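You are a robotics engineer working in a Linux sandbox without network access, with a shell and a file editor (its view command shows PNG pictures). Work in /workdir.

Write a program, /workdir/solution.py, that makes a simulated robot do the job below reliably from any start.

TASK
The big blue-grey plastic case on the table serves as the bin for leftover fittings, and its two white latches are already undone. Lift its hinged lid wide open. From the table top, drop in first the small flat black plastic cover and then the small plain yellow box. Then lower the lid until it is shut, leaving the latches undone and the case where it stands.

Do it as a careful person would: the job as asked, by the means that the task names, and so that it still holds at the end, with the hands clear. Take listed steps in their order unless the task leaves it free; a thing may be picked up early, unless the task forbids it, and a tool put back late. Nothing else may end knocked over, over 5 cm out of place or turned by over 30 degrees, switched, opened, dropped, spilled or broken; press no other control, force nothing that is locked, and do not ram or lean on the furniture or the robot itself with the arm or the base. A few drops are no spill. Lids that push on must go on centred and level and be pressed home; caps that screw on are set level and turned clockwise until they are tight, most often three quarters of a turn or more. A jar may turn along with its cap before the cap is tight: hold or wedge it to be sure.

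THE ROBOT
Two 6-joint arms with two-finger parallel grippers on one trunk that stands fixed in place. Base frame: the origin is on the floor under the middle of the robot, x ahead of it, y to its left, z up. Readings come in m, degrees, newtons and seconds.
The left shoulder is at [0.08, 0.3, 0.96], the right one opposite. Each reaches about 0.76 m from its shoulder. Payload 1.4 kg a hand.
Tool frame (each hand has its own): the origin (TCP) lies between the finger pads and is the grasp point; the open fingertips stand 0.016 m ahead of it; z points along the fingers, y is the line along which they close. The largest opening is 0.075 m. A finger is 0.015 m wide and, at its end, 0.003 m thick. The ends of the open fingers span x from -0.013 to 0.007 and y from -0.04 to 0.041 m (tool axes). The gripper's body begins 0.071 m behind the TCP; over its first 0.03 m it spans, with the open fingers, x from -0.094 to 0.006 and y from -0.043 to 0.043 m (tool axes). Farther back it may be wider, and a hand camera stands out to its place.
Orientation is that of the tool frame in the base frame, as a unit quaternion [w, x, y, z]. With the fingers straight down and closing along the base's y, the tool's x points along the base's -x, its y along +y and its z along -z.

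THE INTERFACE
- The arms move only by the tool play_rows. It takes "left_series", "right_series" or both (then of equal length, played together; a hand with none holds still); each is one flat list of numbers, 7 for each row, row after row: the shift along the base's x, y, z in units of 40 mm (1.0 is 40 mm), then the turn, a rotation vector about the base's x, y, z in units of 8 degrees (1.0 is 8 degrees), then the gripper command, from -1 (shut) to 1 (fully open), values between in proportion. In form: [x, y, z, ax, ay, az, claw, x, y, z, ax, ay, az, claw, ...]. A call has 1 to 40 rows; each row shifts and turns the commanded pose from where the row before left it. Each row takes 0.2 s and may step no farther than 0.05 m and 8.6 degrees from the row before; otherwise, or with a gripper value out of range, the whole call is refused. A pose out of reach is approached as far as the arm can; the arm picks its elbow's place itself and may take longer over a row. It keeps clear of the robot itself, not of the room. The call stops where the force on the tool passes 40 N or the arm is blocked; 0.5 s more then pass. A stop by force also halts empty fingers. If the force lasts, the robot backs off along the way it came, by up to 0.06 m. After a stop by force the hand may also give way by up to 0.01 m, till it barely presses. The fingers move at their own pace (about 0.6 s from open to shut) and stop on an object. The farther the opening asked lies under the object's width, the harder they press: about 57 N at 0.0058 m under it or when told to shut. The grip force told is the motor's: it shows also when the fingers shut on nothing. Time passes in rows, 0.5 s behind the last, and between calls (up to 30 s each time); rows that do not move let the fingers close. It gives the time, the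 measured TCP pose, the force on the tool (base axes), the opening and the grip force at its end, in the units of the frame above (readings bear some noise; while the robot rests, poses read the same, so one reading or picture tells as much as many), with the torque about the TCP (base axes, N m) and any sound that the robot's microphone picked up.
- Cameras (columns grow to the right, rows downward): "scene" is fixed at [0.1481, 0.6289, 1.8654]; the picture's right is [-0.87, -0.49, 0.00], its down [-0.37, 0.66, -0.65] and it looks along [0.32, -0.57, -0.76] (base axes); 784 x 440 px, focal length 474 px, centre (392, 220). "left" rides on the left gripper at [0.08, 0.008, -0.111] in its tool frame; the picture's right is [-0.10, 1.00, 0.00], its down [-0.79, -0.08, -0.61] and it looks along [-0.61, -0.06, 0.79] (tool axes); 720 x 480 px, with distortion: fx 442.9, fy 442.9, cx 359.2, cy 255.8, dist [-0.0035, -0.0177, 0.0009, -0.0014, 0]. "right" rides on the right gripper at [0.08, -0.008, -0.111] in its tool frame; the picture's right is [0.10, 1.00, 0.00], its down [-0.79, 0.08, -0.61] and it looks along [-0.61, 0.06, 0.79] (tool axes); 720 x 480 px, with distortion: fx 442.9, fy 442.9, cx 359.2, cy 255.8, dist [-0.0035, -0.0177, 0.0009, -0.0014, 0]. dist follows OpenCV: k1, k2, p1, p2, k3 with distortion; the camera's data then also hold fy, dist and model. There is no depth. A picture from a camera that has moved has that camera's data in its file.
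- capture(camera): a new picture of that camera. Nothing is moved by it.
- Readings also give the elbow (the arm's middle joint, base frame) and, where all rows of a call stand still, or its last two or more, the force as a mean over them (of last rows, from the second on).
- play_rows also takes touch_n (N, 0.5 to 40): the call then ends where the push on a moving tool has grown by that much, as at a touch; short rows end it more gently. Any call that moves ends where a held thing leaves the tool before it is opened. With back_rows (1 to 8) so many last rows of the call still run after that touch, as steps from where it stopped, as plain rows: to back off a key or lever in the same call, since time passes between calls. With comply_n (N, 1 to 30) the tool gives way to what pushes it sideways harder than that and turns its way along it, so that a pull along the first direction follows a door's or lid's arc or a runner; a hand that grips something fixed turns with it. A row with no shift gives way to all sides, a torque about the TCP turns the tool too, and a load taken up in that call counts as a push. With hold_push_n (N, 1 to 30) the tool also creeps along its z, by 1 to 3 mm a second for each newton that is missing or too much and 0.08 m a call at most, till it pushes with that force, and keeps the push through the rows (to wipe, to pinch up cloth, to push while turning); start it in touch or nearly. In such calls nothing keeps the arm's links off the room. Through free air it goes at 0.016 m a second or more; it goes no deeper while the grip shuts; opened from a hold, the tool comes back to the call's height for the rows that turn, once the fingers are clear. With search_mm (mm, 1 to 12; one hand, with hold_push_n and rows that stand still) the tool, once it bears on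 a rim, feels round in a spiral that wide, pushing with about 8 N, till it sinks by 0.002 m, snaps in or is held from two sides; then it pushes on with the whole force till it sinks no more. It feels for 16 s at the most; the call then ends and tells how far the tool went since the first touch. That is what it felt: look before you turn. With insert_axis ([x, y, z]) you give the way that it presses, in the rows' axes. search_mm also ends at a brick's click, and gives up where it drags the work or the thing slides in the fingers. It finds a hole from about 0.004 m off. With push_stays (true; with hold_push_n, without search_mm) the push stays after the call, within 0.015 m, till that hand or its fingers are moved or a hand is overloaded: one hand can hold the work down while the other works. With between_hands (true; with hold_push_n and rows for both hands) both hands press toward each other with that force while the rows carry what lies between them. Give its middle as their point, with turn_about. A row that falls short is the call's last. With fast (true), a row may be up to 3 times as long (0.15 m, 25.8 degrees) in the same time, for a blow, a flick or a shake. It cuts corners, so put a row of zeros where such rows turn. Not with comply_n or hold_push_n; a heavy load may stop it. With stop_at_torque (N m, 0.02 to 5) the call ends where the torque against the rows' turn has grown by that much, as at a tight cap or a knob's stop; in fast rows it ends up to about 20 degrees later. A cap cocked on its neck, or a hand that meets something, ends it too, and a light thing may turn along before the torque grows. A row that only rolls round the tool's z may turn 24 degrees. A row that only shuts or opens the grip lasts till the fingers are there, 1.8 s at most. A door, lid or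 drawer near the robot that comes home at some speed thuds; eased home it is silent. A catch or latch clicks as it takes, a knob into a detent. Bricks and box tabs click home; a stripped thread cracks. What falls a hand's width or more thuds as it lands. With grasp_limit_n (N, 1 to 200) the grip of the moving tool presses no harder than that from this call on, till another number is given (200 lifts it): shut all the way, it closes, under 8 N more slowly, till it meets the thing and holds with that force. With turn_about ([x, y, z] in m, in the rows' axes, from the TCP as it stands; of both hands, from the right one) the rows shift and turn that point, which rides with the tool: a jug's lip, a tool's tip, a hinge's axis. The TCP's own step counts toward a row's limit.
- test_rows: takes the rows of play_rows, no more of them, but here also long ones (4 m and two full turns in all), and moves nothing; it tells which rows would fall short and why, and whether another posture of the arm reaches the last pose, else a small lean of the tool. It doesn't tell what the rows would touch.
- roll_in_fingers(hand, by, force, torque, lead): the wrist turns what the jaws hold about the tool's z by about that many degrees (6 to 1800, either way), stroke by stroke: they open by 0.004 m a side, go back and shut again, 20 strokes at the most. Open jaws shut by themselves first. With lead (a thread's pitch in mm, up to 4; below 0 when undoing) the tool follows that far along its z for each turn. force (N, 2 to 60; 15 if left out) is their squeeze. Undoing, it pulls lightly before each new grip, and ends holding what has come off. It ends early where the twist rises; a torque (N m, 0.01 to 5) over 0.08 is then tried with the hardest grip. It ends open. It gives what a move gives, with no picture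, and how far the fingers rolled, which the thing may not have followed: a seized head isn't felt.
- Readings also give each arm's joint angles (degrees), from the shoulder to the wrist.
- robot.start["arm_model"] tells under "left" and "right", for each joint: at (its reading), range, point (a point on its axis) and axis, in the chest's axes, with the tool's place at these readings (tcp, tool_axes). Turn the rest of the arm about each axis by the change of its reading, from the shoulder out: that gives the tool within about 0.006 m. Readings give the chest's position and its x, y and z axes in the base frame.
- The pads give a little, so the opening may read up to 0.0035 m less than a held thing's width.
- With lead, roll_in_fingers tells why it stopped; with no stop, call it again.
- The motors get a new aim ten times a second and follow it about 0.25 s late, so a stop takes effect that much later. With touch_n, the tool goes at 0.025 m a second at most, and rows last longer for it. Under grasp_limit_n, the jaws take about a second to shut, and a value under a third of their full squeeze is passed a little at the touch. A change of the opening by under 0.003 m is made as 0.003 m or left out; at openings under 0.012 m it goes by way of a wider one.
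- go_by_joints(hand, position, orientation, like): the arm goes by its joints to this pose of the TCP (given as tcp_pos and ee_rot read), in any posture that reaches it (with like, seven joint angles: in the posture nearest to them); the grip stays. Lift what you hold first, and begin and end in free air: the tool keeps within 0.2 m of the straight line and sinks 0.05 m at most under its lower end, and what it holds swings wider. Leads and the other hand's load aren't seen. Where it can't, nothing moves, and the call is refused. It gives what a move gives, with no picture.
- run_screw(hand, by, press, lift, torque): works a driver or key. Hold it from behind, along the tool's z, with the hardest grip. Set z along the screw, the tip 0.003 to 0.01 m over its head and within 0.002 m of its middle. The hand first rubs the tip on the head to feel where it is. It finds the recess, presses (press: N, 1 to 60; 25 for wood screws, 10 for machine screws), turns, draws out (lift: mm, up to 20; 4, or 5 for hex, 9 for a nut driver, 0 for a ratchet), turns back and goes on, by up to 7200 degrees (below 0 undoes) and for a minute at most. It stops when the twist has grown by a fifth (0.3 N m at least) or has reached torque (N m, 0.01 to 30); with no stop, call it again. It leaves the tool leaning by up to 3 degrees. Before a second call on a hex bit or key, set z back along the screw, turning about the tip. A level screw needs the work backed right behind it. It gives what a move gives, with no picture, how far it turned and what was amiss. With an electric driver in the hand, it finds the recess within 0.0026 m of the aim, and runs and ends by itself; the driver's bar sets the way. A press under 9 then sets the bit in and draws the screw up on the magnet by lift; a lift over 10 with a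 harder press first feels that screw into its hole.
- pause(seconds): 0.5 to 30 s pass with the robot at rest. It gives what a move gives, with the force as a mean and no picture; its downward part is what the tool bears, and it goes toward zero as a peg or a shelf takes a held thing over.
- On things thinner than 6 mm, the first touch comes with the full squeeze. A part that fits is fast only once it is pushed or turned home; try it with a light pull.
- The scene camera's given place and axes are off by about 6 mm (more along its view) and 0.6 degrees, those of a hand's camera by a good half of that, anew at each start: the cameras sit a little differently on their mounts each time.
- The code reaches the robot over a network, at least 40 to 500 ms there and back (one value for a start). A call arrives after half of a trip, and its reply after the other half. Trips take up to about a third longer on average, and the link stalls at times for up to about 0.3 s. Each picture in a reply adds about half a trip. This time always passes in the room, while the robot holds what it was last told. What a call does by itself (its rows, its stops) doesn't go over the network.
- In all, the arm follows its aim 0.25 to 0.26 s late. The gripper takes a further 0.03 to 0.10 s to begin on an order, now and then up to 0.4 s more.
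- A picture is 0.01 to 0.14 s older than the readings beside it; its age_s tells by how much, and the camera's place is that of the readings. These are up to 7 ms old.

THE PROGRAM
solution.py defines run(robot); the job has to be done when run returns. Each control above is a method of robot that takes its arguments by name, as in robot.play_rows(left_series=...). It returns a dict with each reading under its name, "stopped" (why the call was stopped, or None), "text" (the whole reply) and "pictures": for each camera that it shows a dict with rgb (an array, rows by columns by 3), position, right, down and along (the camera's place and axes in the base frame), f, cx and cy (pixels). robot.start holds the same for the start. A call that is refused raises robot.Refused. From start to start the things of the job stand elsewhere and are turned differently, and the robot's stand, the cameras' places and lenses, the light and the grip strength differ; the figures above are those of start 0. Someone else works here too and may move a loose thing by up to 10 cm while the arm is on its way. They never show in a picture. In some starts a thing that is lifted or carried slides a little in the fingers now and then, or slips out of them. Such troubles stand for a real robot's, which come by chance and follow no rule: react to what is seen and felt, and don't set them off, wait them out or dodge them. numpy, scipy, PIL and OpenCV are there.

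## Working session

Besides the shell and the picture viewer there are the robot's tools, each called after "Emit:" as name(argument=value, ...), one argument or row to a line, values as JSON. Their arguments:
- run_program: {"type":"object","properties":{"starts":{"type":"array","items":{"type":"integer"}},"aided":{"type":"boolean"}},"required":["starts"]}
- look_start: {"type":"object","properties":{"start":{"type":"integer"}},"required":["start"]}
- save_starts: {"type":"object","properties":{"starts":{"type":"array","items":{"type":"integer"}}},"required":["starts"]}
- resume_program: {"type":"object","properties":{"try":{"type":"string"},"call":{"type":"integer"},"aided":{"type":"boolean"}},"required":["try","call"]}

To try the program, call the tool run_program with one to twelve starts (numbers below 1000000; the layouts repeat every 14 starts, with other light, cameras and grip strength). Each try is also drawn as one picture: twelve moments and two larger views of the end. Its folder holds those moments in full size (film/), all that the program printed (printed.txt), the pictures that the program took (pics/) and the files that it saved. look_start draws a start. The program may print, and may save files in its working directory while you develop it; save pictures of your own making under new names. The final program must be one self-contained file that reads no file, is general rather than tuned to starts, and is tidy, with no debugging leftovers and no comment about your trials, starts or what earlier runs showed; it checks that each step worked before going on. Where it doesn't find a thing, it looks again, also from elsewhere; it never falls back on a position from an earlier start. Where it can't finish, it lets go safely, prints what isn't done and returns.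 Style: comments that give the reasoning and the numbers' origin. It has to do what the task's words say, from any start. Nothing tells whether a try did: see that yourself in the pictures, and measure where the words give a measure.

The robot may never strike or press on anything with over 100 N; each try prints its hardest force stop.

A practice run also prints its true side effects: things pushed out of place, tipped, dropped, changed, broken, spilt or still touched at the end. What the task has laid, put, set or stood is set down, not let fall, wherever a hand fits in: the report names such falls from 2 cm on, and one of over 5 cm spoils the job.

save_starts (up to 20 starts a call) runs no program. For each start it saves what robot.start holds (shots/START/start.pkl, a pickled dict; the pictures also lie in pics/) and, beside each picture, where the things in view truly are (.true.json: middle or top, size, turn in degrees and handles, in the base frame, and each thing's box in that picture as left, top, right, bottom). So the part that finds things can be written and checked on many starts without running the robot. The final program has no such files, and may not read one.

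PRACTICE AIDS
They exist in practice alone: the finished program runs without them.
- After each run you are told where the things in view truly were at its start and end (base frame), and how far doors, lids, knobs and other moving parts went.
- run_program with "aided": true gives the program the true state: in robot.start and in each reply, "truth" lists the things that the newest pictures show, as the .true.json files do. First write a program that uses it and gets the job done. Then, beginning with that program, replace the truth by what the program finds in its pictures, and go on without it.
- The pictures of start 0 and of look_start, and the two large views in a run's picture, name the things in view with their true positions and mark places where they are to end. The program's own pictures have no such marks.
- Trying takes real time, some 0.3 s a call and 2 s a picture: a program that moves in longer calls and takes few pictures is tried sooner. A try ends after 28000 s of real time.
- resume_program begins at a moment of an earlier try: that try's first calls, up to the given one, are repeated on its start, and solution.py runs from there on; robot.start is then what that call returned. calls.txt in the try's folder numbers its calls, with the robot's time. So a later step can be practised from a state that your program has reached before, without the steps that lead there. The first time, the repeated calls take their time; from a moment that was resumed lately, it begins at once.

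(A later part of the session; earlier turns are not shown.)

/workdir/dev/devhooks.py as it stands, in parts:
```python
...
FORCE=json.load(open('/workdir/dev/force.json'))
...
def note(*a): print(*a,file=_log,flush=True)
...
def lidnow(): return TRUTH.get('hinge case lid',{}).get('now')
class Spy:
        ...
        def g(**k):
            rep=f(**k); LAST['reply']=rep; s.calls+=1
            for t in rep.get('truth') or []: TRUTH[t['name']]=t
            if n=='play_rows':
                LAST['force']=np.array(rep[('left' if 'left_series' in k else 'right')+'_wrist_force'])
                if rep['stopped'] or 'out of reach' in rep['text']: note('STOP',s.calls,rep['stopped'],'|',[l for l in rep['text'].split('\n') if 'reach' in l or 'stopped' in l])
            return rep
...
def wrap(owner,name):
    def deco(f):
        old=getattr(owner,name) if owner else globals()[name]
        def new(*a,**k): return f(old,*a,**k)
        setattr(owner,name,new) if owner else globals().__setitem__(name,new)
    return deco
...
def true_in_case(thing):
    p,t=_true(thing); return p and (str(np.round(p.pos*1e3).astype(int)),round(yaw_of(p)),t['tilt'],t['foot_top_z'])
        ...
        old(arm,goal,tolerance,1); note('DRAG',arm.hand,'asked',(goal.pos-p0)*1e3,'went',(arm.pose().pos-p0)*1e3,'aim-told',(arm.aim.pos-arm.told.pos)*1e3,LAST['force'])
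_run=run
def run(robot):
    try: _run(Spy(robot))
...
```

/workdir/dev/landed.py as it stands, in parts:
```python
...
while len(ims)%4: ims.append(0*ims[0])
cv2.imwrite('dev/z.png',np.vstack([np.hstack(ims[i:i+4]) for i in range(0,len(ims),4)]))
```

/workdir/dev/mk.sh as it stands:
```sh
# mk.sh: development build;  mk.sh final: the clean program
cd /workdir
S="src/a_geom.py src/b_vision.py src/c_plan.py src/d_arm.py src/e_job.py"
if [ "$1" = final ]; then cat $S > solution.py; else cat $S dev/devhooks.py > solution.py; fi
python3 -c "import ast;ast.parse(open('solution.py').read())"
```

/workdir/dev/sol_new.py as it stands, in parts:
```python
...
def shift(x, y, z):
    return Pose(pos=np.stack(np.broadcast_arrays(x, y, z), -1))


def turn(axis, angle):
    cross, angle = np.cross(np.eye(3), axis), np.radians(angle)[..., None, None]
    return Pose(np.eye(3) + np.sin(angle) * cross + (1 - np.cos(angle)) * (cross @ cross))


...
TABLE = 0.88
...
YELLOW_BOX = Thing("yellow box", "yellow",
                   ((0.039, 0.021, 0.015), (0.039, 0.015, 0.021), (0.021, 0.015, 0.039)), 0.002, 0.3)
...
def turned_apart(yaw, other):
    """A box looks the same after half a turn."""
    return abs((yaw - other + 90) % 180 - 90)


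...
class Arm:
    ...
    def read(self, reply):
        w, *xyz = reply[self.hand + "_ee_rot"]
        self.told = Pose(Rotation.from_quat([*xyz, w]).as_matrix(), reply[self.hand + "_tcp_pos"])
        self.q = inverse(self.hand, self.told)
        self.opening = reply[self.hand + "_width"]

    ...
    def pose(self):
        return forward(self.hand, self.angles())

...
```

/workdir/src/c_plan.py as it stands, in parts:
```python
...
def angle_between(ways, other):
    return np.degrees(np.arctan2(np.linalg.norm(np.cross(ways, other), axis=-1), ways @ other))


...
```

View /workdir/dev/z1.png

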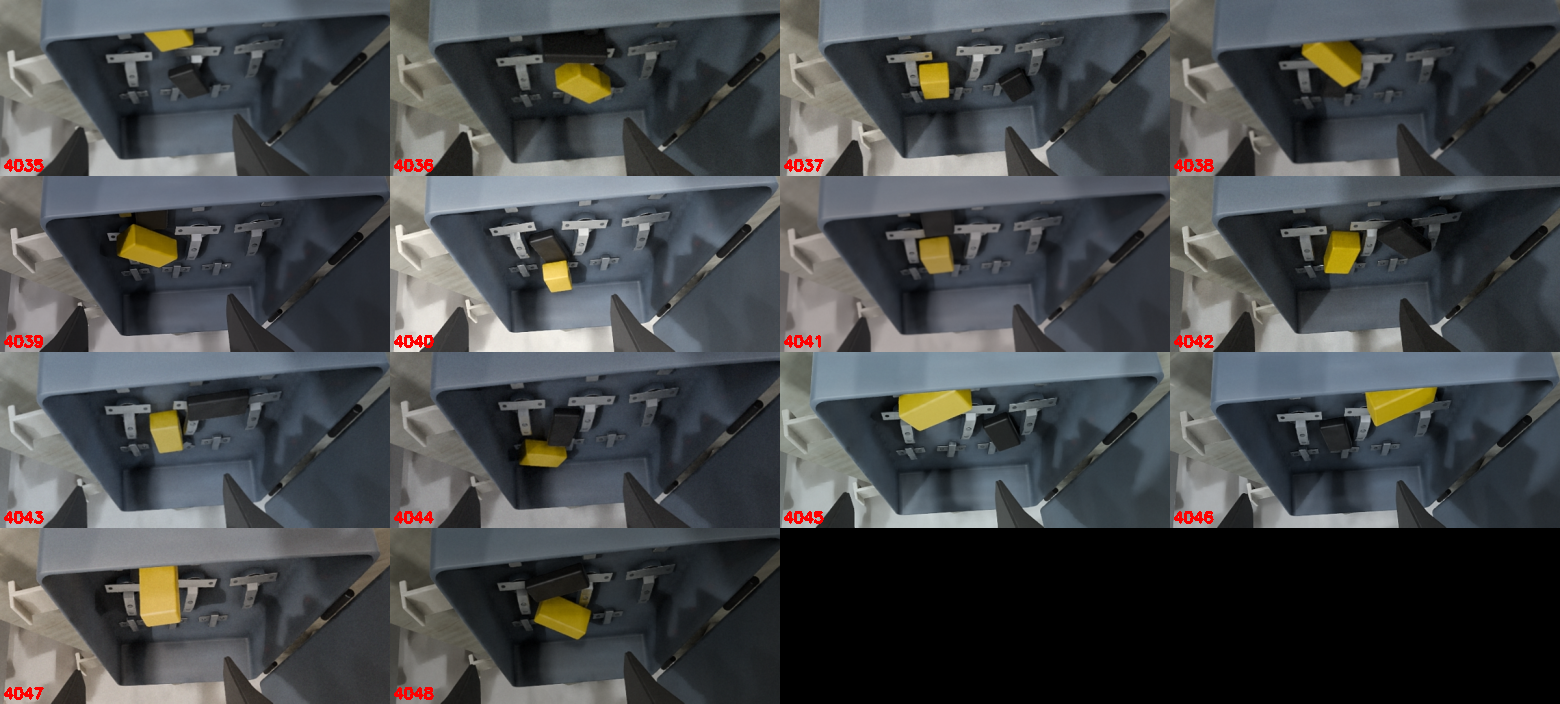

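View /workdir/runs/046_start4048/film.png

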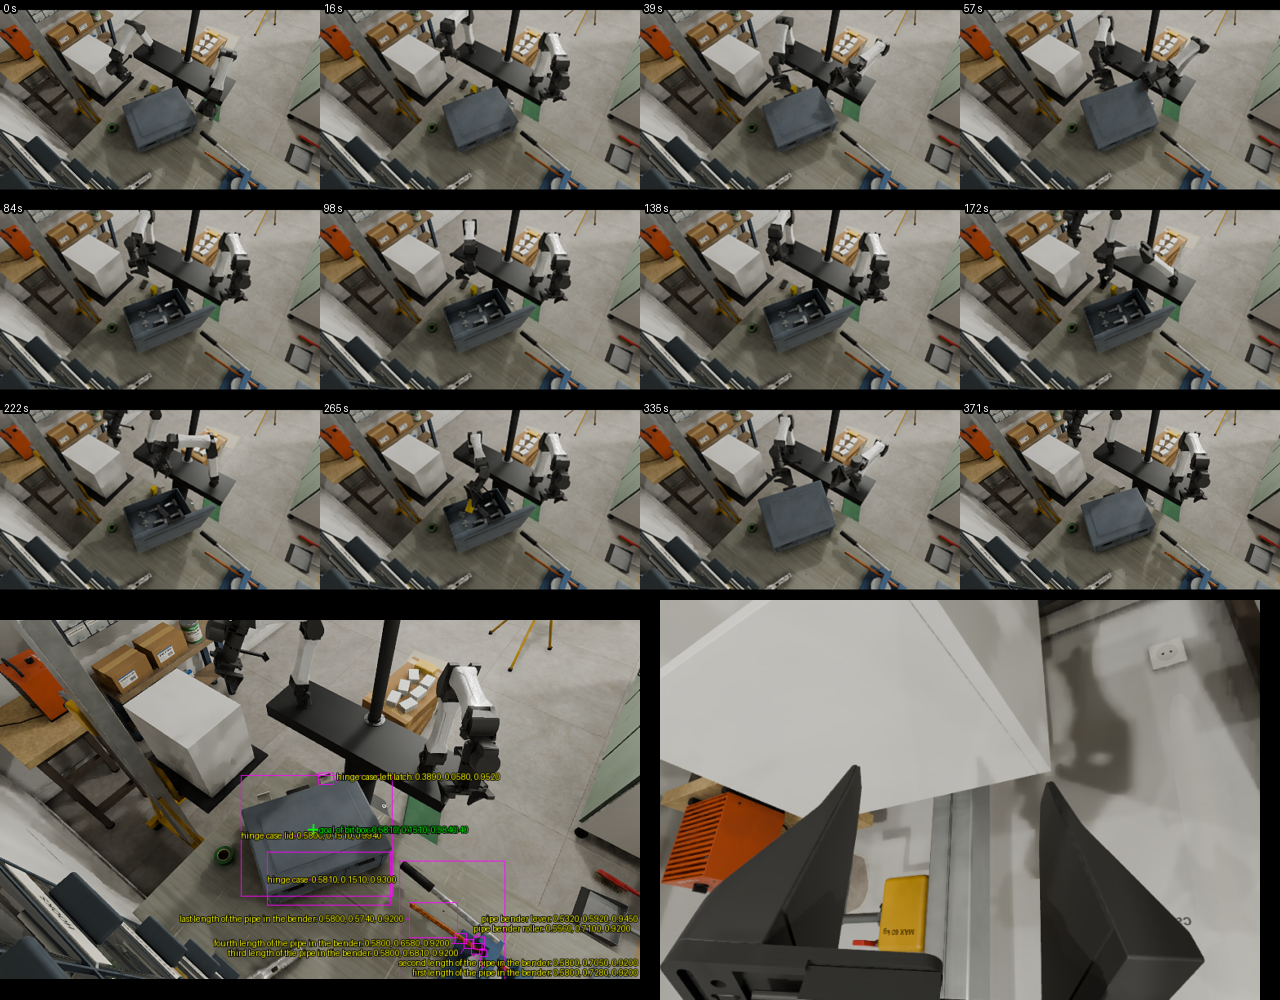

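View /workdir/runs/046_start4047/film.png

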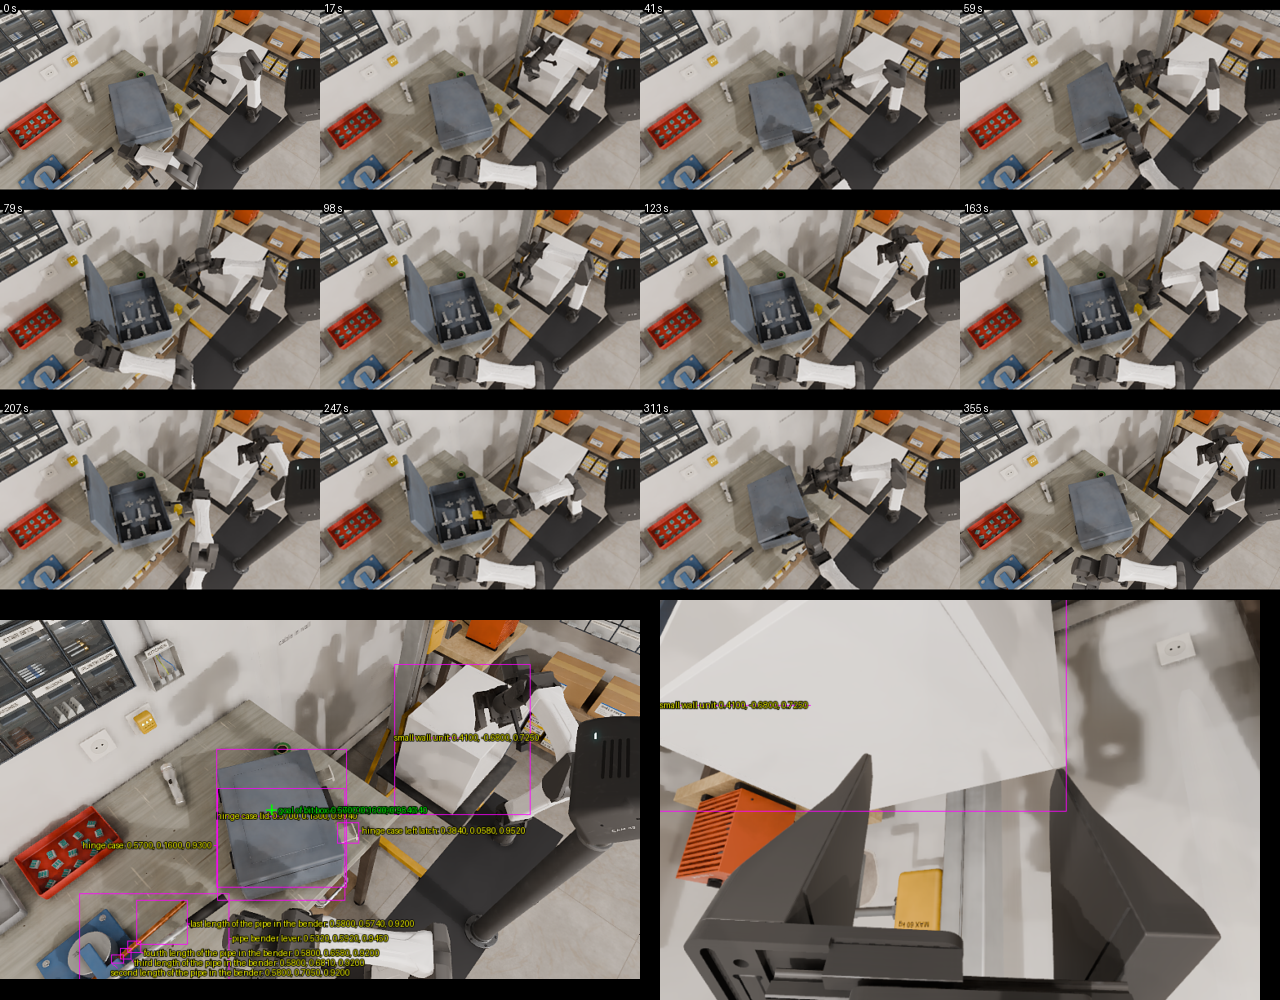

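```bash
cd /workdir && cat > dev/t_nudge.py <<'E'
import sys,cv2,glob,numpy as np
run=sys.argv[1]
fs=sorted(glob.glob(run+'/film/*.png')); print([f.split('/')[-1] for f in fs]); print(cv2.imread(fs[0]).shape)
x0,y0,x1,y1=map(int,sys.argv[2:6])
ref=cv2.imread(fs[0]); ims=[]
for f in fs:
    im=cv2.imread(f)[y0:y1,x0:x1]; im=cv2.resize(im,None,fx=2,fy=2,interpolation=cv2.INTER_CUBIC)
    for x in range(0,im.shape[1],40): im[:,x]=im[:,x]//2+(0,60,0)
    for y in range(0,im.shape[0],40): im[y]=im[y]//2+(0,60,0)
    cv2.putText(im,f.split('/')[-1],(3,15),0,.5,(0,0,255),2); ims.append(im)
cv2.imwrite('dev/z.png',np.vstack([np.hstack(ims[i:i+3]) for i in range(0,12,3)]))
E
python3 - <<'E'
import cv2
im=cv2.imread('/workdir/runs/046_start4048/film/00_0s.png'); print(im.shape)
E
cat runs/046_start4048/calls.txt | awk '{printf "%s:%s:%s ", $1,$2,substr($4,1,3)}'; echo; cat runs/046_start4047/calls.txt | awk '{printf "%s:%s:%s ", $1,$2,substr($4,1,3)}'; cat runs/046_start4048/pics/058_scene.json | head -c 600
```

```text
(400, 640, 3)
1:2.6:pla 2:4.8:pla 3:7.3:pla 4:9.7:pla 5:10.7:pau 6:10.8:cap 7:15.8:pla 8:16.9:pau 9:16.9:cap 10:21.4:pla 11:22.5:pau 12:22.5:cap 13:27.1:pla 14:28.1:pau 15:28.2:cap 16:34.2:pla 17:36.0:pla 18:37.0:pau 19:37.1:cap 20:39.3:pla 21:40.4:pau 22:40.4:cap 23:42.6:pla 24:43.5:pla 25:44.2:pla 26:46.0:pla 27:47.5:pla 28:49.7:pla 29:51.1:pla 30:52.1:pau 31:52.2:cap 32:56.6:pla 33:61.5:pla 34:62.9:pla 35:64.7:pla 36:66.8:pla 37:69.2:pla 38:76.3:pla 39:78.1:pla 40:80.7:pla 41:84.3:pla 42:88.3:pla 43:89.3:pau 44:89.4:cap 45:98.0:pla 46:99.1:pau 47:99.2:cap 48:107.7:pla 49:115.0:pla 50:116.1:pau 51:116.1:cap 52:126.7:pla 53:130.3:pla 54:131.4:pau 55:131.4:cap 56:138.1:pla 57:139.1:pau 58:139.2:cap 59:145.3:pla 60:154.2:pla 61:155.6:pla 62:157.3:pla 63:158.4:pau 64:158.4:cap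 65:161.0:pla 66:162.2:pla 67:162.9:pla 68:163.7:pla 69:164.5:pla 70:165.2:pla 71:166.0:pla 72:166.8:pla 73:167.6:pla 74:168.3:pla 75:171.1:pla 76:172.2:pla 77:174.8:pla 78:183.7:pla 79:188.5:pla 80:191.6:pla 81:192.8:pla 82:194.1:pla 83:196.7:pla 84:201.1:pla 85:205.2:pla 86:208.8:pla 87:209.9:pau 88:209.9:cap 89:215.3:pla 90:222.4:pla 91:223.5:pau 92:223.5:cap 93:236.0:pla 94:242.6:pla 95:244.2:pla 96:245.2:pau 97:245.3:cap 98:247.6:pla 99:248.8:pla 100:249.5:pla 101:250.3:pla 102:253.3:pla 103:254.4:pla 104:257.0:pla 105:265.0:pla 106:267.5:pla 107:268.7:pla 108:270.1:pla 109:271.9:pla 110:276.5:pla 111:281.0:pla 112:282.1:pau 113:282.1:cap 114:287.4:pla 115:289.8:pla 116:290.9:pau 117:290.9:cap 118:295.4:pla 119:297.8:pla 120:302.8:pla 121:304.2:pla 122:311.6:pla 123:313.0:pla 124:317.0:pla 125:318.1:pla 126:319.2:pau 127:319.2:cap 128:322.9:pla 129:324.0:pau 130:324.0:cap 131:327.8:pla 132:328.5:pla 133:330.5:pla 134:331.6:pla 135:332.8:pla 136:335.2:pla 137:338.1:pla 138:340.7:pla 139:341.5:pla 140:343.1:pla 141:345.0:pla 142:351.2:pla 143:355.7:pla 144:356.8:pau 145:356.8:cap 146:363.5:pla 147:364.5:pau 148:364.6:cap 149:370.9:pla 
1:2.6:pla 2:4.8:pla 3:7.5:pla 4:9.9:pla 5:11.0:pau 6:11.1:cap 7:15.9:pla 8:17.0:pau 9:17.1:cap 10:21.7:pla 11:22.8:pau 12:22.9:cap 13:27.2:pla 14:28.3:pau 15:28.4:cap 16:34.5:pla 17:36.3:pla 18:37.5:pau 19:37.6:cap 20:40.6:pla 21:41.7:pau 22:41.8:cap 23:44.6:pla 24:45.4:pla 25:46.3:pla 26:47.9:pla 27:49.5:pla 28:51.7:pla 29:53.1:pla 30:54.3:pau 31:54.4:cap 32:58.9:pla 33:63.5:pla 34:65.0:pla 35:66.6:pla 36:69.2:pla 37:71.6:pla 38:79.1:pla 39:80.5:pla 40:83.1:pla 41:86.8:pla 42:90.8:pla 43:91.9:pau 44:92.0:cap 45:97.8:pla 46:98.9:pau 47:99.0:cap 48:103.3:pla 49:111.5:pla 50:112.7:pau 51:112.8:cap 52:123.4:pla 53:130.8:pla 54:131.9:pau 55:132.0:cap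 56:135.4:pla 57:136.5:pau 58:136.6:cap 59:144.8:pla 60:145.9:pau 61:146.1:cap 62:154.2:pla 63:156.4:pla 64:157.5:pau 65:157.6:cap 66:160.2:pla 67:161.4:pla 68:162.2:pla 69:163.1:pla 70:166.3:pla 71:167.5:pla 72:170.1:pla 73:177.6:pla 74:180.0:pla 75:181.2:pla 76:183.0:pla 77:184.8:pla 78:189.3:pla 79:192.3:pla 80:193.4:pau 81:193.5:cap 82:199.2:pla 83:207.0:pla 84:208.1:pau 85:208.2:cap 86:220.0:pla 87:226.7:pla 88:228.1:pla 89:229.2:pau 90:229.3:cap 91:231.7:pla 92:232.9:pla 93:233.7:pla 94:234.5:pla 95:238.1:pla 96:239.3:pla 97:241.9:pla 98:246.6:pla 99:248.8:pla 100:250.0:pla 101:251.8:pla 102:253.7:pla 103:258.1:pla 104:262.0:pla 105:263.1:pau 106:263.2:cap 107:268.5:pla 108:272.3:pla 109:273.4:pau 110:273.5:cap 111:277.9:pla 112:280.3:pla 113:284.9:pla 114:286.3:pla 115:294.4:pla 116:295.8:pla 117:299.8:pla 118:301.0:pla 119:302.1:pau 120:302.3:cap 121:306.1:pla 122:307.2:pau 123:307.4:cap 124:311.2:pla 125:312.0:pla 126:314.0:pla 127:315.3:pla 128:316.5:pla 129:318.9:pla 130:321.9:pla 131:324.5:pla 132:325.4:pla 133:326.8:pla 134:328.8:pla 135:335.1:pla 136:339.6:pla 137:340.7:pau 138:340.8:cap 139:347.6:pla 140:348.8:pau 141:348.9:cap 142:355.2:pla {"position": [0.9524, 0.4576, 1.9406], "right": [-0.5997, 0.8003, 0.0], "down": [0.6818, 0.5109, -0.5236], "along": [-0.419, -0.314, -0.852], "f": 426.7, "cx": 392.0, "cy": 220.0, "age_s": 0.104}
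```

```bash
cd /workdir && python3 dev/t_nudge.py runs/046_start4048 220 140 440 330
```

```text
['00_0s.png', '01_16s.png', '02_39s.png', '03_57s.png', '04_84s.png', '05_98s.png', '06_138s.png', '07_172s.png', '08_222s.png', '09_265s.png', '10_335s.png', '11_371s.png']
(400, 640, 3)
```

View /workdir/dev/z.png

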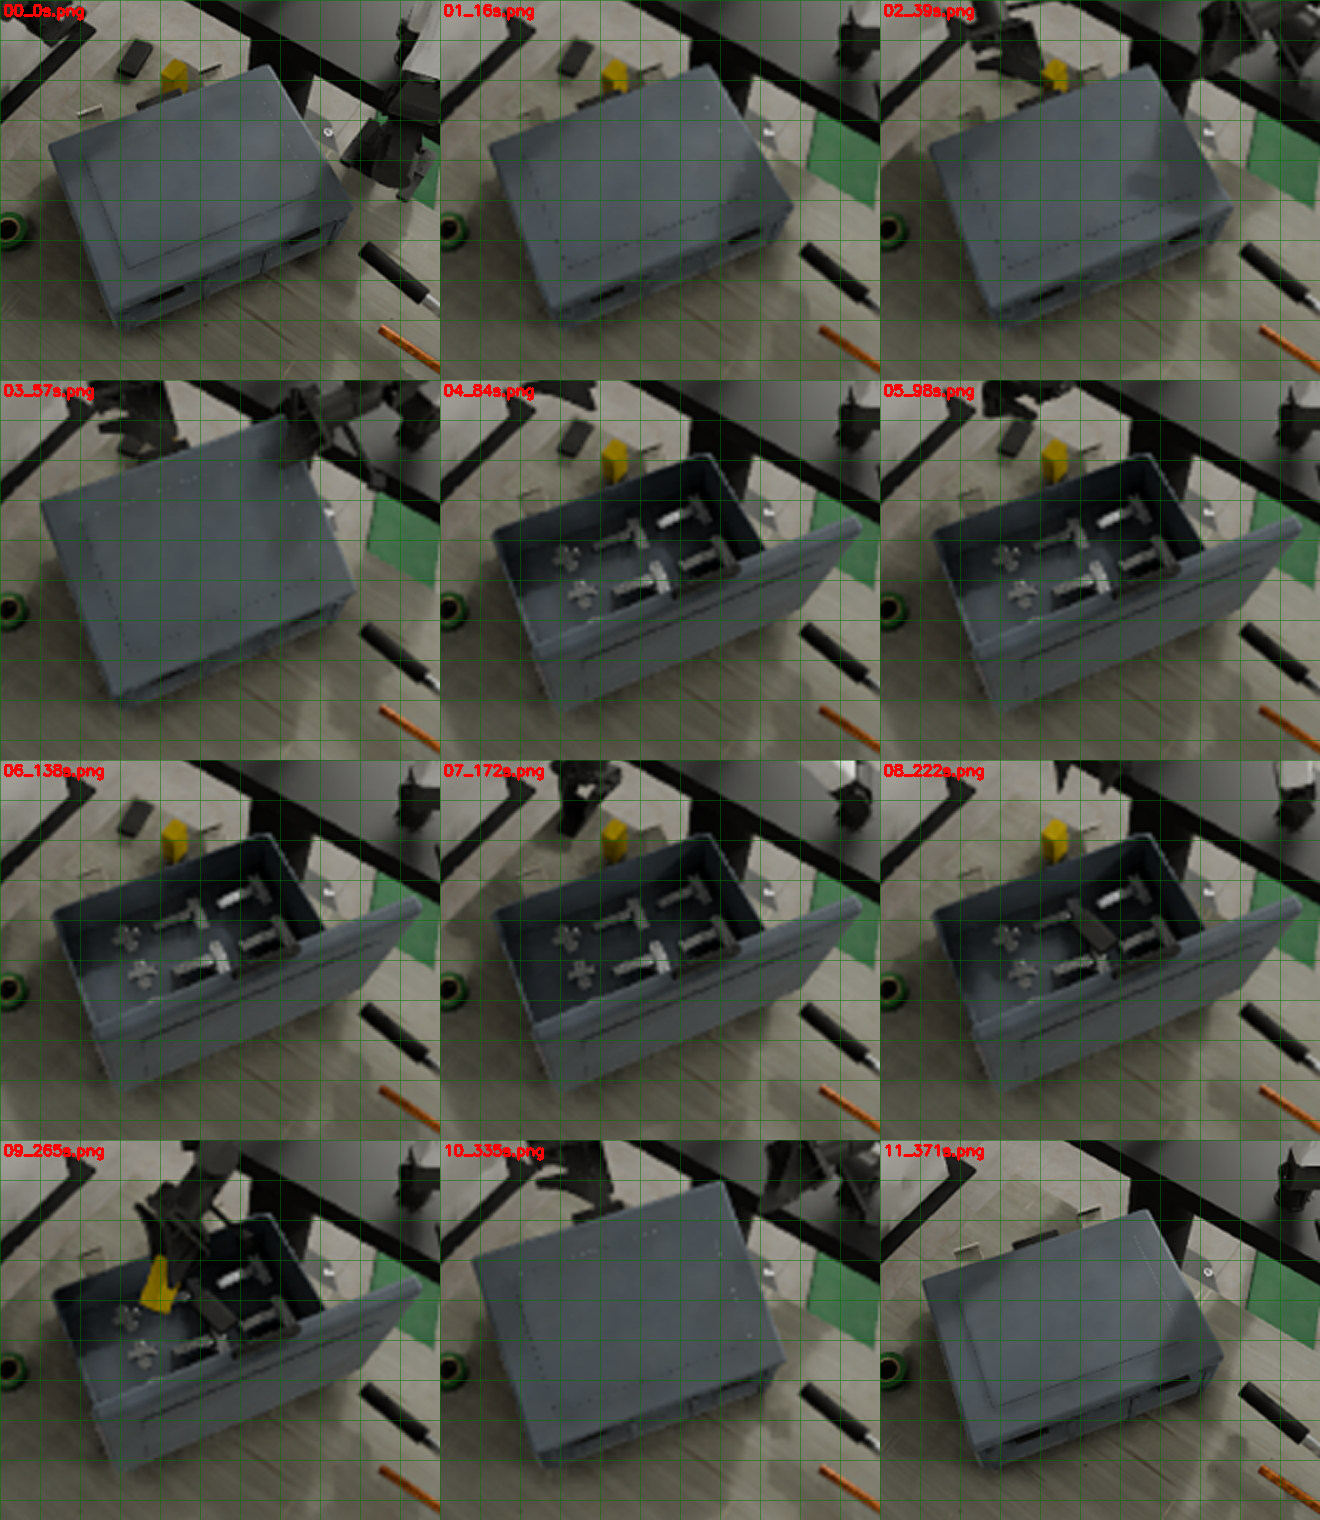

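```bash
cd /workdir && python3 - <<'E'
p='dev/devhooks.py'; s=open(p).read()
add='''@wrap(Arm,'play')
def _(old,arm,readings,pace=0.045,**k):
    old(arm,readings,pace,**k)
    job=LAST.get('job')
    if not FORCE.get('watch') or job is None: return
    who=[f.name for f in traceback.extract_stack() if f.name in('enter_cage','leave_cage','lead','lift_by_tab','lower_by_tab','unhook','swing_open','lower_lid','carry','release','approach_tab','set_grip')]
    if not who or 'carry' in who and not len(job.in_case): return
    f=LAST['force']; job.robot.capture(camera='scene'); c=TRUTH['hinge case']
    true=shift(*c['centre'][:2],TABLE)@turn(Z,c['yaw'])
    if 'carry' in who:
        t=TRUTH['bit box']; g=job.holding
        note('WATCH',who[1:],'box',true_in_case(YELLOW_BOX),'planned tilt',g and round(turned_apart(angle_between((arm.pose()@g.held.pose).rot[:,g.held.half.argmax()],Z),0)),'opening',round(arm.opening*1e3,1))
    else:
        note('WATCH',arm.hand,who,'case',np.round(np.array(c['centre'][:2])*1e3),c['yaw'],'lid',lidnow(),'force(case axes)',f@true.rot,'opening',round(arm.opening*1e3,1))
'''
s=s.replace("_run=run\n",add+"_run=run\n"); open(p,'w').write(s)
E
echo '{"watch":1}' > dev/force.json; bash dev/mk.sh
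```

```text
(no output)
```

Emit:
run_program(
  starts=[4047,4048],
  aided=true,
)

```text
start 4047: the program ran to its end; ended at 377 s after 202 calls; force stops 0; side effects: none; picture: runs/047_start4047/film.png
truly, at the start (base frame, m): hinge case lid middle [0.57, 0.159, 0.994], turned to -0.0 degrees (shut 0.0, open 100.0); stay cover middle [0.373, -0.121, 0.888], turned 72.0 degrees; hinge case middle [0.57, 0.16, 0.93], turned -30.0 degrees; bit box middle [0.41, -0.01, 0.919], turned -180.0 degrees; hinge case right latch middle [0.574, -0.053, 0.952], turned to 80.0 degrees (shut 0.0, open 80.0); pipe bender lever middle [0.532, 0.592, 0.945], turned to 0.0 degrees (shut 0.0, open 100.0); hinge case left latch middle [0.384, 0.057, 0.952], turned to 80.0 degrees (shut 0.0, open 80.0); socket parts drawer middle [0.524, 0.157, 0.749], slid to 0.0 (shut 0.0, open 0.372); last length of the pipe in the bender middle [0.58, 0.574, 0.92], turned to 0.0 degrees (shut 0.0, open 30.0); breakers drawer middle [0.524, 0.612, 0.749], slid to 0.0 (shut 0.0, open 0.372); fourth length of the pipe in the bender middle [0.58, 0.658, 0.92], turned to 0.0 degrees (shut 0.0, open 23.0); small wall unit middle [0.41, -0.68, 0.725], turned -90.0 degrees; third length of the pipe in the bender middle [0.58, 0.681, 0.92], turned to 0.0 degrees (shut 0.0, open 23.0); second length of the pipe in the bender middle [0.58, 0.705, 0.92], turned to 0.0 degrees (shut 0.0, open 23.0)
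truly, at the end (base frame, m): hinge case lid middle [0.57, 0.16, 0.994], turned to -0.0 degrees (shut 0.0, open 100.0); stay cover middle [0.457, 0.153, 0.893], turned -39.0 degrees; hinge case middle [0.57, 0.16, 0.93], turned -30.0 degrees; bit box middle [0.492, 0.162, 0.914], turned 166.0 degrees; pipe bender lever middle [0.532, 0.592, 0.945], turned to 0.0 degrees (shut 0.0, open 100.0); last length of the pipe in the bender middle [0.58, 0.574, 0.92], turned to 0.0 degrees (shut 0.0, open 30.0); fourth length of the pipe in the bender middle [0.58, 0.658, 0.92], turned to 0.0 degrees (shut 0.0, open 23.0); third length of the pipe in the bender middle [0.58, 0.681, 0.92], turned to 0.0 degrees (shut 0.0, open 23.0); second length of the pipe in the bender middle [0.58, 0.705, 0.92], turned to 0.0 degrees (shut 0.0, open 23.0); cup hinge middle [0.612, 0.242, 0.895], turned -24.0 degrees; hinge case left latch middle [0.384, 0.058, 0.952], turned to 80.0 degrees (shut 0.0, open 80.0); cup hinge middle [0.569, 0.165, 0.895], turned -34.0 degrees; small wall unit middle [0.41, -0.68, 0.725], turned -90.0 degrees
truly, parts that move: hinge case lid turns from 0 (shut) to 100 (open) degrees: -0 at the start, -0 to 98.9 on the way, -0 at the end; hinge case right latch turns from 0 (shut) to 80 (open) degrees: 80 at the start, 80 to 80 on the way, 80 at the end; pipe bender lever turns from 0 (shut) to 100 (open) degrees: 0 at the start, 0 to 0 on the way, 0 at the end; hinge case left latch turns from 0 (shut) to 80 (open) degrees: 80 at the start, 80 to 80 on the way, 80 at the end; socket parts drawer slides from 0 (shut) to 372 (open) mm: 0 at the start, 0 to 0 on the way, 0 at the end; last length of the pipe in the bender turns from 0 (shut) to 30 (open) degrees: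 0 at the start, 0 to 0 on the way, 0 at the end; breakers drawer slides from 0 (shut) to 372 (open) mm: 0 at the start, 0 to 0 on the way, 0 at the end; fourth length of the pipe in the bender turns from 0 (shut) to 23 (open) degrees: 0 at the start, 0 to 0 on the way, 0 at the end
Done: the cover and the box are in the case, and its lid is shut.

start 4048: the program ran to its end; ended at 373 s after 207 calls; force stops 0; side effects: none; picture: runs/047_start4048/film.png
truly, at the start (base frame, m): hinge case lid middle [0.57, 0.159, 0.994], turned to -0.0 degrees (shut 0.0, open 100.0); stay cover middle [0.396, -0.116, 0.888], turned 12.0 degrees; hinge case middle [0.57, 0.16, 0.93], turned -30.0 degrees; bit box middle [0.41, -0.01, 0.919], turned -180.0 degrees; hinge case right latch middle [0.574, -0.053, 0.952], turned to 80.0 degrees (shut 0.0, open 80.0); pipe bender lever middle [0.532, 0.592, 0.945], turned to 0.0 degrees (shut 0.0, open 100.0); hinge case left latch middle [0.384, 0.057, 0.952], turned to 80.0 degrees (shut 0.0, open 80.0); socket parts drawer middle [0.524, 0.157, 0.749], slid to 0.0 (shut 0.0, open 0.372); last length of the pipe in the bender middle [0.58, 0.574, 0.92], turned to 0.0 degrees (shut 0.0, open 30.0); breakers drawer middle [0.524, 0.612, 0.749], slid to 0.0 (shut 0.0, open 0.372); fourth length of the pipe in the bender middle [0.58, 0.658, 0.92], turned to 0.0 degrees (shut 0.0, open 23.0); small wall unit middle [0.41, -0.68, 0.725], turned -90.0 degrees; third length of the pipe in the bender middle [0.58, 0.681, 0.92], turned to 0.0 degrees (shut 0.0, open 23.0); pipe bender roller middle [0.556, 0.71, 0.92], turned to 0.0 degrees (shut 0.0, open 360.0); second length of the pipe in the bender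 middle [0.58, 0.705, 0.92], turned to 0.0 degrees (shut 0.0, open 23.0)
truly, at the end (base frame, m): hinge case lid middle [0.57, 0.16, 0.994], turned to -0.0 degrees (shut 0.0, open 100.0); stay cover middle [0.521, 0.231, 0.906], turned 79.0 degrees; hinge case middle [0.57, 0.16, 0.93], turned -30.0 degrees; bit box middle [0.432, 0.185, 0.907], turned -122.0 degrees; pipe bender lever middle [0.532, 0.592, 0.945], turned to 0.0 degrees (shut 0.0, open 100.0); cup hinge middle [0.509, 0.302, 0.895], turned -36.0 degrees; cup hinge middle [0.464, 0.225, 0.895], turned -30.0 degrees; last length of the pipe in the bender middle [0.58, 0.574, 0.92], turned to 0.0 degrees (shut 0.0, open 30.0); cup hinge middle [0.417, 0.142, 0.895], turned -32.0 degrees; fourth length of the pipe in the bender middle [0.58, 0.658, 0.92], turned to 0.0 degrees (shut 0.0, open 23.0); third length of the pipe in the bender middle [0.58, 0.681, 0.92], turned to 0.0 degrees (shut 0.0, open 23.0); pipe bender roller middle [0.556, 0.71, 0.92], turned to 0.0 degrees (shut 0.0, open 360.0); second length of the pipe in the bender middle [0.58, 0.705, 0.92], turned to 0.0 degrees (shut 0.0, open 23.0); cup hinge middle [0.612, 0.242, 0.895], turned -24.0 degrees; hinge case left latch middle [0.384, 0.058, 0.952], turned to 80.0 degrees (shut 0.0, open 80.0); first length of the pipe in the bender middle [0.58, 0.728, 0.92], turned to 0.0 degrees (shut 0.0, open 12.0)
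truly, parts that move: hinge case lid turns from 0 (shut) to 100 (open) degrees: -0 at the start, -0 to 95.4 on the way, -0 at the end; hinge case right latch turns from 0 (shut) to 80 (open) degrees: 80 at the start, 80 to 80 on the way, 80 at the end; pipe bender lever turns from 0 (shut) to 100 (open) degrees: 0 at the start, 0 to 0 on the way, 0 at the end; hinge case left latch turns from 0 (shut) to 80 (open) degrees: 80 at the start, 80 to 80 on the way, 80 at the end; socket parts drawer slides from 0 (shut) to 372 (open) mm: 0 at the start, 0 to 0 on the way, 0 at the end; last length of the pipe in the bender turns from 0 (shut) to 30 (open) degrees: 0 at the start, 0 to 0 on the way, 0 at the end; breakers drawer slides from 0 (shut) to 372 (open) mm: 0 at the start, 0 to 0 on the way, 0 at the end; fourth length of the pipe in the bender turns from 0 (shut) to 23 (open) degrees: 0 at the start, 0 to 0 on the way, 0 at the end
Done: the cover and the box are in the case, and its lid is shut.
```

```bash
cd /workdir && bash dev/mk.sh final; grep -E "WATCH|lead|PLAN|CARRY" runs/047_start4047/log.txt | grep -E "box|PLAN|CARRY"; echo; grep -E "WATCH|lead|PLAN|CARRY|LOOK" runs/047_start4048/log.txt | cut -c1-200
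```

```text
PLAN ('right', 3, 24, 40)
CARRY True [-109.  -58.  104.]
PLAN ('right', 6, 32, 42)
WATCH ['set_grip'] box ('[ -54 -228   39]', -150, 0, [0.88, 0.958]) planned tilt None opening 41.8
WATCH ['set_grip'] box ('[ -54 -228   39]', -150, 0, [0.88, 0.958]) planned tilt None opening 41.8
WATCH [] box ('[ -56 -243  163]', -150, 12, [0.999, 1.086]) planned tilt 12 opening 41.8
WATCH [] box ('[-99 -80 168]', -175, 51, [1.004, 1.093]) planned tilt 50 opening 41.8
WATCH [] box ('[-94 -47 118]', -173, 48, [0.953, 1.043]) planned tilt 48 opening 41.8
WATCH ['set_grip'] box ('[-94 -47 118]', -173, 48, [0.953, 1.043]) planned tilt 48 opening 41.8
WATCH ['release', 'set_grip'] box ('[-68 -38  34]', -164, 72, [0.885, 0.943]) planned tilt 47 opening 57.7
WATCH ['release'] box ('[-68 -38  34]', -164, 72, [0.885, 0.943]) planned tilt None opening 57.7
WATCH ['set_grip'] box ('[-68 -38  34]', -164, 72, [0.885, 0.943]) planned tilt None opening 0.0
CARRY True [-90. -50. 122.]

LOOK 1 scene seen 0.0 true -0.0 0.8 blue 65
LOOK 2 right seen 0.0 true -0.0 0.88 blue 104
LOOK 3 left seen 0.0 true -0.0 0.98 blue 118
LOOK 4 left seen 0.0 true -0.0 0.95 blue 81
WATCH right ['approach_tab'] case [570. 160.] -30.0 lid -0.0 force(case axes) [3.9 2.6 1.9] opening 74.9
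WATCH right ['approach_tab'] case [570. 160.] -30.0 lid -0.0 force(case axes) [ 1.  -1.   3.1] opening 74.9
LOOK 5 right seen 0.0 true -0.0 0.81 blue 153
WATCH right ['approach_tab'] case [570. 160.] -30.0 lid -0.0 force(case axes) [-1.9 -3.7 -1.1] opening 74.9
LOOK 6 right seen 0.0 true -0.0 0.78 blue 147
WATCH right ['lift_by_tab'] case [570. 160.] -30.0 lid -0.0 force(case axes) [-2.7 -5.9 -1. ] opening 74.9
WATCH right ['lift_by_tab'] case [570. 160.] -30.0 lid -0.0 force(case axes) [-2.7 -4.2  0.9] opening 74.9
WATCH right ['lift_by_tab'] case [570. 160.] -30.0 lid -0.0 force(case axes) [ 0.6 -0.7  0.5] opening 74.9
WATCH right ['lift_by_tab'] case [570. 160.] -30.0 lid -0.0 force(case axes) [-0.5 -0.5 -1.5] opening 74.9
WATCH right ['lift_by_tab'] case [570. 160.] -30.0 lid -0.0 force(case axes) [ 0.5  1.8 -0.4] opening 74.9
WATCH right ['lift_by_tab', 'lead'] case [570. 160.] -30.0 lid -0.0 force(case axes) [ 0.5 -1.9 -5.3] opening 74.9
lead 1 right hook -2.1 5.9 [ -0.8  -2.4 -29.6  -1.9   3.7  -0.4] [-0.5 -1.9 -5.3]
WATCH right ['lift_by_tab', 'lead'] case [570. 160.] -30.0 lid 5.7 force(case axes) [ 0.3 -4.1 -5.7] opening 74.9
lead 2 right hook 5.9 13.9 [ -2.   -5.7 -40.1  -3.1   5.8  -0.3] [-1.8 -3.7 -5.7]
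WATCH right ['lift_by_tab', 'lead'] case [570. 160.] -30.0 lid 16.5 force(case axes) [-5.2 -9.9 -6.4] opening 74.9
lead 3 right hook 13.9 21.9 [ -2.   -5.6 -23.8  -2.2   3.5  -0.1] [-9.5 -6.  -6.4]
WATCH right ['lift_by_tab', 'lead'] case [570. 160.] -30.0 lid 24.4 force(case axes) [ 0.1 -4.  -3.8] opening 74.9
lead 4 right hook 21.9 28.9 [ -2.4  -5.8 -18.5  -2.    2.6   0. ] [-1.9 -3.5 -3.8]
LOOK 7 left seen 25.0 true 24.4 0.89 blue 92
WATCH left ['enter_cage'] case [570. 160.] -30.0 lid 24.6 force(case axes) [-5.6 -1.1 -2.3] opening 74.9
WATCH left ['enter_cage', 'set_grip'] case [570. 160.] -30.0 lid 24.4 force(case axes) [-0.3 -0.2  0.6] opening 26.5
WATCH left ['enter_cage', 'set_grip'] case [570. 160.] -30.0 lid 24.5 force(case axes) [-2.   0.  -0.1] opening 41.6
WATCH left ['lead'] case [570. 160.] -30.0 lid 27.9 force(case axes) [-0.5 -3.3 -4.5] opening 41.9
lead 5 left cage 25.0 35.0 [ -4.3  -5.3 -20.2   1.2   3.   -1.6] [-2.1 -2.6 -4.5]
WATCH right ['unhook', 'lead'] case [570. 160.] -30.0 lid 28.0 force(case axes) [1.5 2.2 0.7] opening 74.9
lead 6 right hook 28.9 21.0 [ 1.8  2.6 -6.6 -0.5  0.8 -0.3] [2.4 1.2 0.7]
WATCH right ['unhook'] case [570. 160.] -30.0 lid 28.1 force(case axes) [3.  3.4 1.7] opening 74.9
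WATCH left ['swing_open', 'lead'] case [570. 160.] -30.0 lid 95.3 force(case axes) [-1.8 -3.9 -2. ] opening 41.6
lead 7 left cage 35.0 99 [-1.9 -2.9  2.1  0.7 -0.6 -0.2] [-3.5 -2.5 -2. ]
WATCH left ['swing_open', 'leave_cage', 'set_grip'] case [570. 160.] -30.0 lid 95.3 force(case axes) [0.4 1.1 0.1] opening 74.6
WATCH left ['swing_open', 'leave_cage'] case [570. 160.] -30.0 lid 95.3 force(case axes) [ 2.2 -2.8 -4. ] opening 74.6
LOOK 8 scene seen 92.0 true 95.3 0.82 blue 100
LOOK 9 right seen 92.0 true 95.3 0.88 blue 70
LOOK 10 left seen None true 95.3 0.79 blue 22
LOOK 11 right seen 92.0 true 95.3 0.59 blue 46
LOOK 12 right seen 92.0 true 95.3 0.79 blue 45
PLAN ('left', 10, 3, 40)
LOOK 13 left seen None true 95.3 0.0 blue 0
CARRY True [-83.  31.  46.]
LOOK 14 right seen 92.0 true 95.4 0.85 blue 47
LOOK 15 left seen None true 95.4 0.67 blue 8
PLAN ('right', 6, 26, 42)
LOOK 16 right seen 92.0 true 95.4 0.79 blue 71
WATCH ['set_grip'] box ('[ -54 -227   39]', -150, 0, [0.88, 0.958]) planned tilt None opening 41.9
WATCH ['set_grip'] box ('[ -54 -227   39]', -150, 0, [0.88, 0.958]) planned tilt None opening 41.9
WATCH [] box ('[ -57 -237  167]', -151, 17, [1.002, 1.092]) planned tilt 16 opening 41.9
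WATCH [] box ('[-101  -86  167]', -74, 50, [1.003, 1.091]) planned tilt 51 opening 41.9
WATCH [] box ('[-95 -64 111]', -74, 48, [0.947, 1.035]) planned tilt 49 opening 41.9
WATCH ['set_grip'] box ('[-95 -64 111]', -74, 48, [0.947, 1.035]) planned tilt 49 opening 41.9
WATCH ['release', 'set_grip'] box ('[-130  -52   30]', -98, 81, [0.885, 0.934]) planned tilt 50 opening 57.7
WATCH ['release'] box ('[-130  -52   30]', -98, 81, [0.885, 0.934]) planned tilt None opening 57.7
WATCH ['set_grip'] box ('[-130  -52   30]', -98, 81, [0.885, 0.934]) planned tilt None opening 0.0
CARRY True [-89. -65. 114.]
WATCH right ['lower_lid'] case [570. 160.] -30.0 lid 95.4 force(case axes) [0.6 2.7 0.4] opening 74.6
LOOK 17 right seen 92.0 true 95.4 0.9 blue 165
WATCH right ['lower_lid'] case [570. 160.] -30.0 lid 95.4 force(case axes) [-0.4  0.8 -0.3] opening 74.6
WATCH left ['lower_lid'] case [570. 160.] -30.0 lid 95.4 force(case axes) [0.2 1.5 2.6] opening 74.9
LOOK 18 left seen 92.0 true 95.4 0.97 blue 160
WATCH left ['lower_lid'] case [570. 160.] -30.0 lid 95.4 force(case axes) [ 1.6 -4.  -5.2] opening 74.9
WATCH left ['lower_lid', 'enter_cage'] case [570. 160.] -30.0 lid 95.4 force(case axes) [-2.6 -3.  -2.3] opening 74.9
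WATCH left ['lower_lid', 'enter_cage', 'set_grip'] case [570. 160.] -30.0 lid 92.0 force(case axes) [-0.8 -0.8  0.1] opening 26.5
WATCH left ['lower_lid', 'enter_cage', 'set_grip'] case [570. 160.] -30.0 lid 92.0 force(case axes) [-1.7 -2.7 -2.8] opening 42.4
WATCH left ['lower_lid', 'lead'] case [570. 160.] -30.0 lid 20.8 force(case axes) [-1.9  1.5  1.1] opening 42.6
lead 8 left cage 92 24 [-0.3  1.2 -6.1  0.4  1.8 -0. ] [-0.9  2.3  1.1]
WATCH left ['lower_lid', 'set_grip'] case [570. 160.] -30.0 lid 17.4 force(case axes) [-0.8  0.7  2. ] opening 74.6
WATCH right ['lower_lid', 'approach_tab'] case [570. 160.] -30.0 lid 17.1 force(case axes) [ 0.5 -0.4  0.8] opening 74.6
WATCH right ['lower_lid', 'approach_tab'] case [570. 160.] -30.0 lid 17.1 force(case axes) [-2.1 -3.9 -2.6] opening 74.6
LOOK 19 right seen 17.0 true 17.1 0.77 blue 108
WATCH right ['lower_lid', 'approach_tab'] case [570. 160.] -30.0 lid 17.0 force(case axes) [ 0.3 -0.4  1.5] opening 74.6
LOOK 20 right seen 17.0 true 16.9 0.86 blue 123
WATCH right ['lower_lid', 'lift_by_tab'] case [570. 160.] -30.0 lid 16.8 force(case axes) [-5.3 -7.4 -1.9] opening 74.6
WATCH right ['lower_lid', 'lift_by_tab'] case [570. 160.] -30.0 lid 16.8 force(case axes) [1.  0.  1.1] opening 74.6
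WATCH right ['lower_lid', 'lift_by_tab'] case [570. 160.] -30.0 lid 16.8 force(case axes) [ 0.4  0.2 -0.8] opening 74.6
WATCH right ['lower_lid', 'lift_by_tab'] case [570. 160.] -30.0 lid 16.8 force(case axes) [1.5 0.8 1.4] opening 74.6
WATCH right ['lower_lid', 'lift_by_tab'] case [570. 160.] -30.0 lid 16.8 force(case axes) [1.8 3.6 2.1] opening 74.6
WATCH right ['lower_lid', 'lift_by_tab', 'lead'] case [570. 160.] -30.0 lid 18.4 force(case axes) [-2.8 -7.  -4.2] opening 74.9
lead 9 right hook 14.9 22.9 [ -1.6  -6.5 -19.6  -2.    3.3  -0.3] [-5.9 -4.7 -4.2]
WATCH right ['lower_lid', 'lift_by_tab', 'lead'] case [570. 160.] -30.0 lid 24.0 force(case axes) [ -4.3 -11.   -6.6] opening 74.9
lead 10 right hook 22.9 28.1 [ -1.5  -6.5 -17.4  -1.9   2.9  -0.1] [-9.2 -7.4 -6.6]
WATCH left ['lower_lid', 'leave_cage', 'set_grip'] case [570. 160.] -30.0 lid 24.1 force(case axes) [-0.4  1.1  0.3] opening 74.6
WATCH left ['lower_lid', 'leave_cage'] case [570. 160.] -30.0 lid 24.1 force(case axes) [ 2.8 -2.3  2.6] opening 74.6
WATCH right ['lower_lid', 'lower_by_tab', 'lead'] case [570. 160.] -30.0 lid 5.6 force(case axes) [0.2 2.3 1.5] opening 74.9
lead 11 right hook 28.1 6 [ 2.   0.4 -3.2 -0.7  1.1 -0.9] [1.3 1.9 1.5]
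WATCH right ['lower_lid', 'lower_by_tab', 'lead'] case [570. 160.] -30.0 lid -0.0 force(case axes) [-0.2  0.9  3.8] opening 74.6
lead 12 right hook 6 -2.1 [ 2.   1.5  7.5  0.3 -0.6 -0.3] [0.3 0.9 3.8]
WATCH right ['lower_lid', 'lower_by_tab'] case [570. 160.] -30.0 lid -0.0 force(case axes) [ 0.  -0.2  1.7] opening 74.6
WATCH right ['lower_lid', 'lower_by_tab'] case [570. 160.] -30.0 lid -0.0 force(case axes) [2.4 4.7 0. ] opening 74.6
WATCH right ['lower_lid', 'lower_by_tab'] case [570. 160.] -30.0 lid -0.0 force(case axes) [ 3.1  3.9 -0.6] opening 74.6
LOOK 21 scene seen 0.0 true -0.0 0.81 blue 64
LOOK 22 right seen 0.0 true -0.0 0.98 blue 169
```

```bash
cd /workdir && cat > solution.py <<'E'
import numpy as np
def run(robot):
    r=robot.pause(seconds=0.5)
    for k in ('left_tcp_pos','left_wrist_force','left_width','right_tcp_pos'): print(k,r[k])
    for cam in ('scene','left'):
        r=robot.capture(camera=cam)
    for t in robot.capture(camera='scene')['truth']:
        if t['name'] in('hinge case','hinge case lid'): print(t['name'],t['centre'],t['yaw'],t.get('now'))
E
```

```text
(no output)
```

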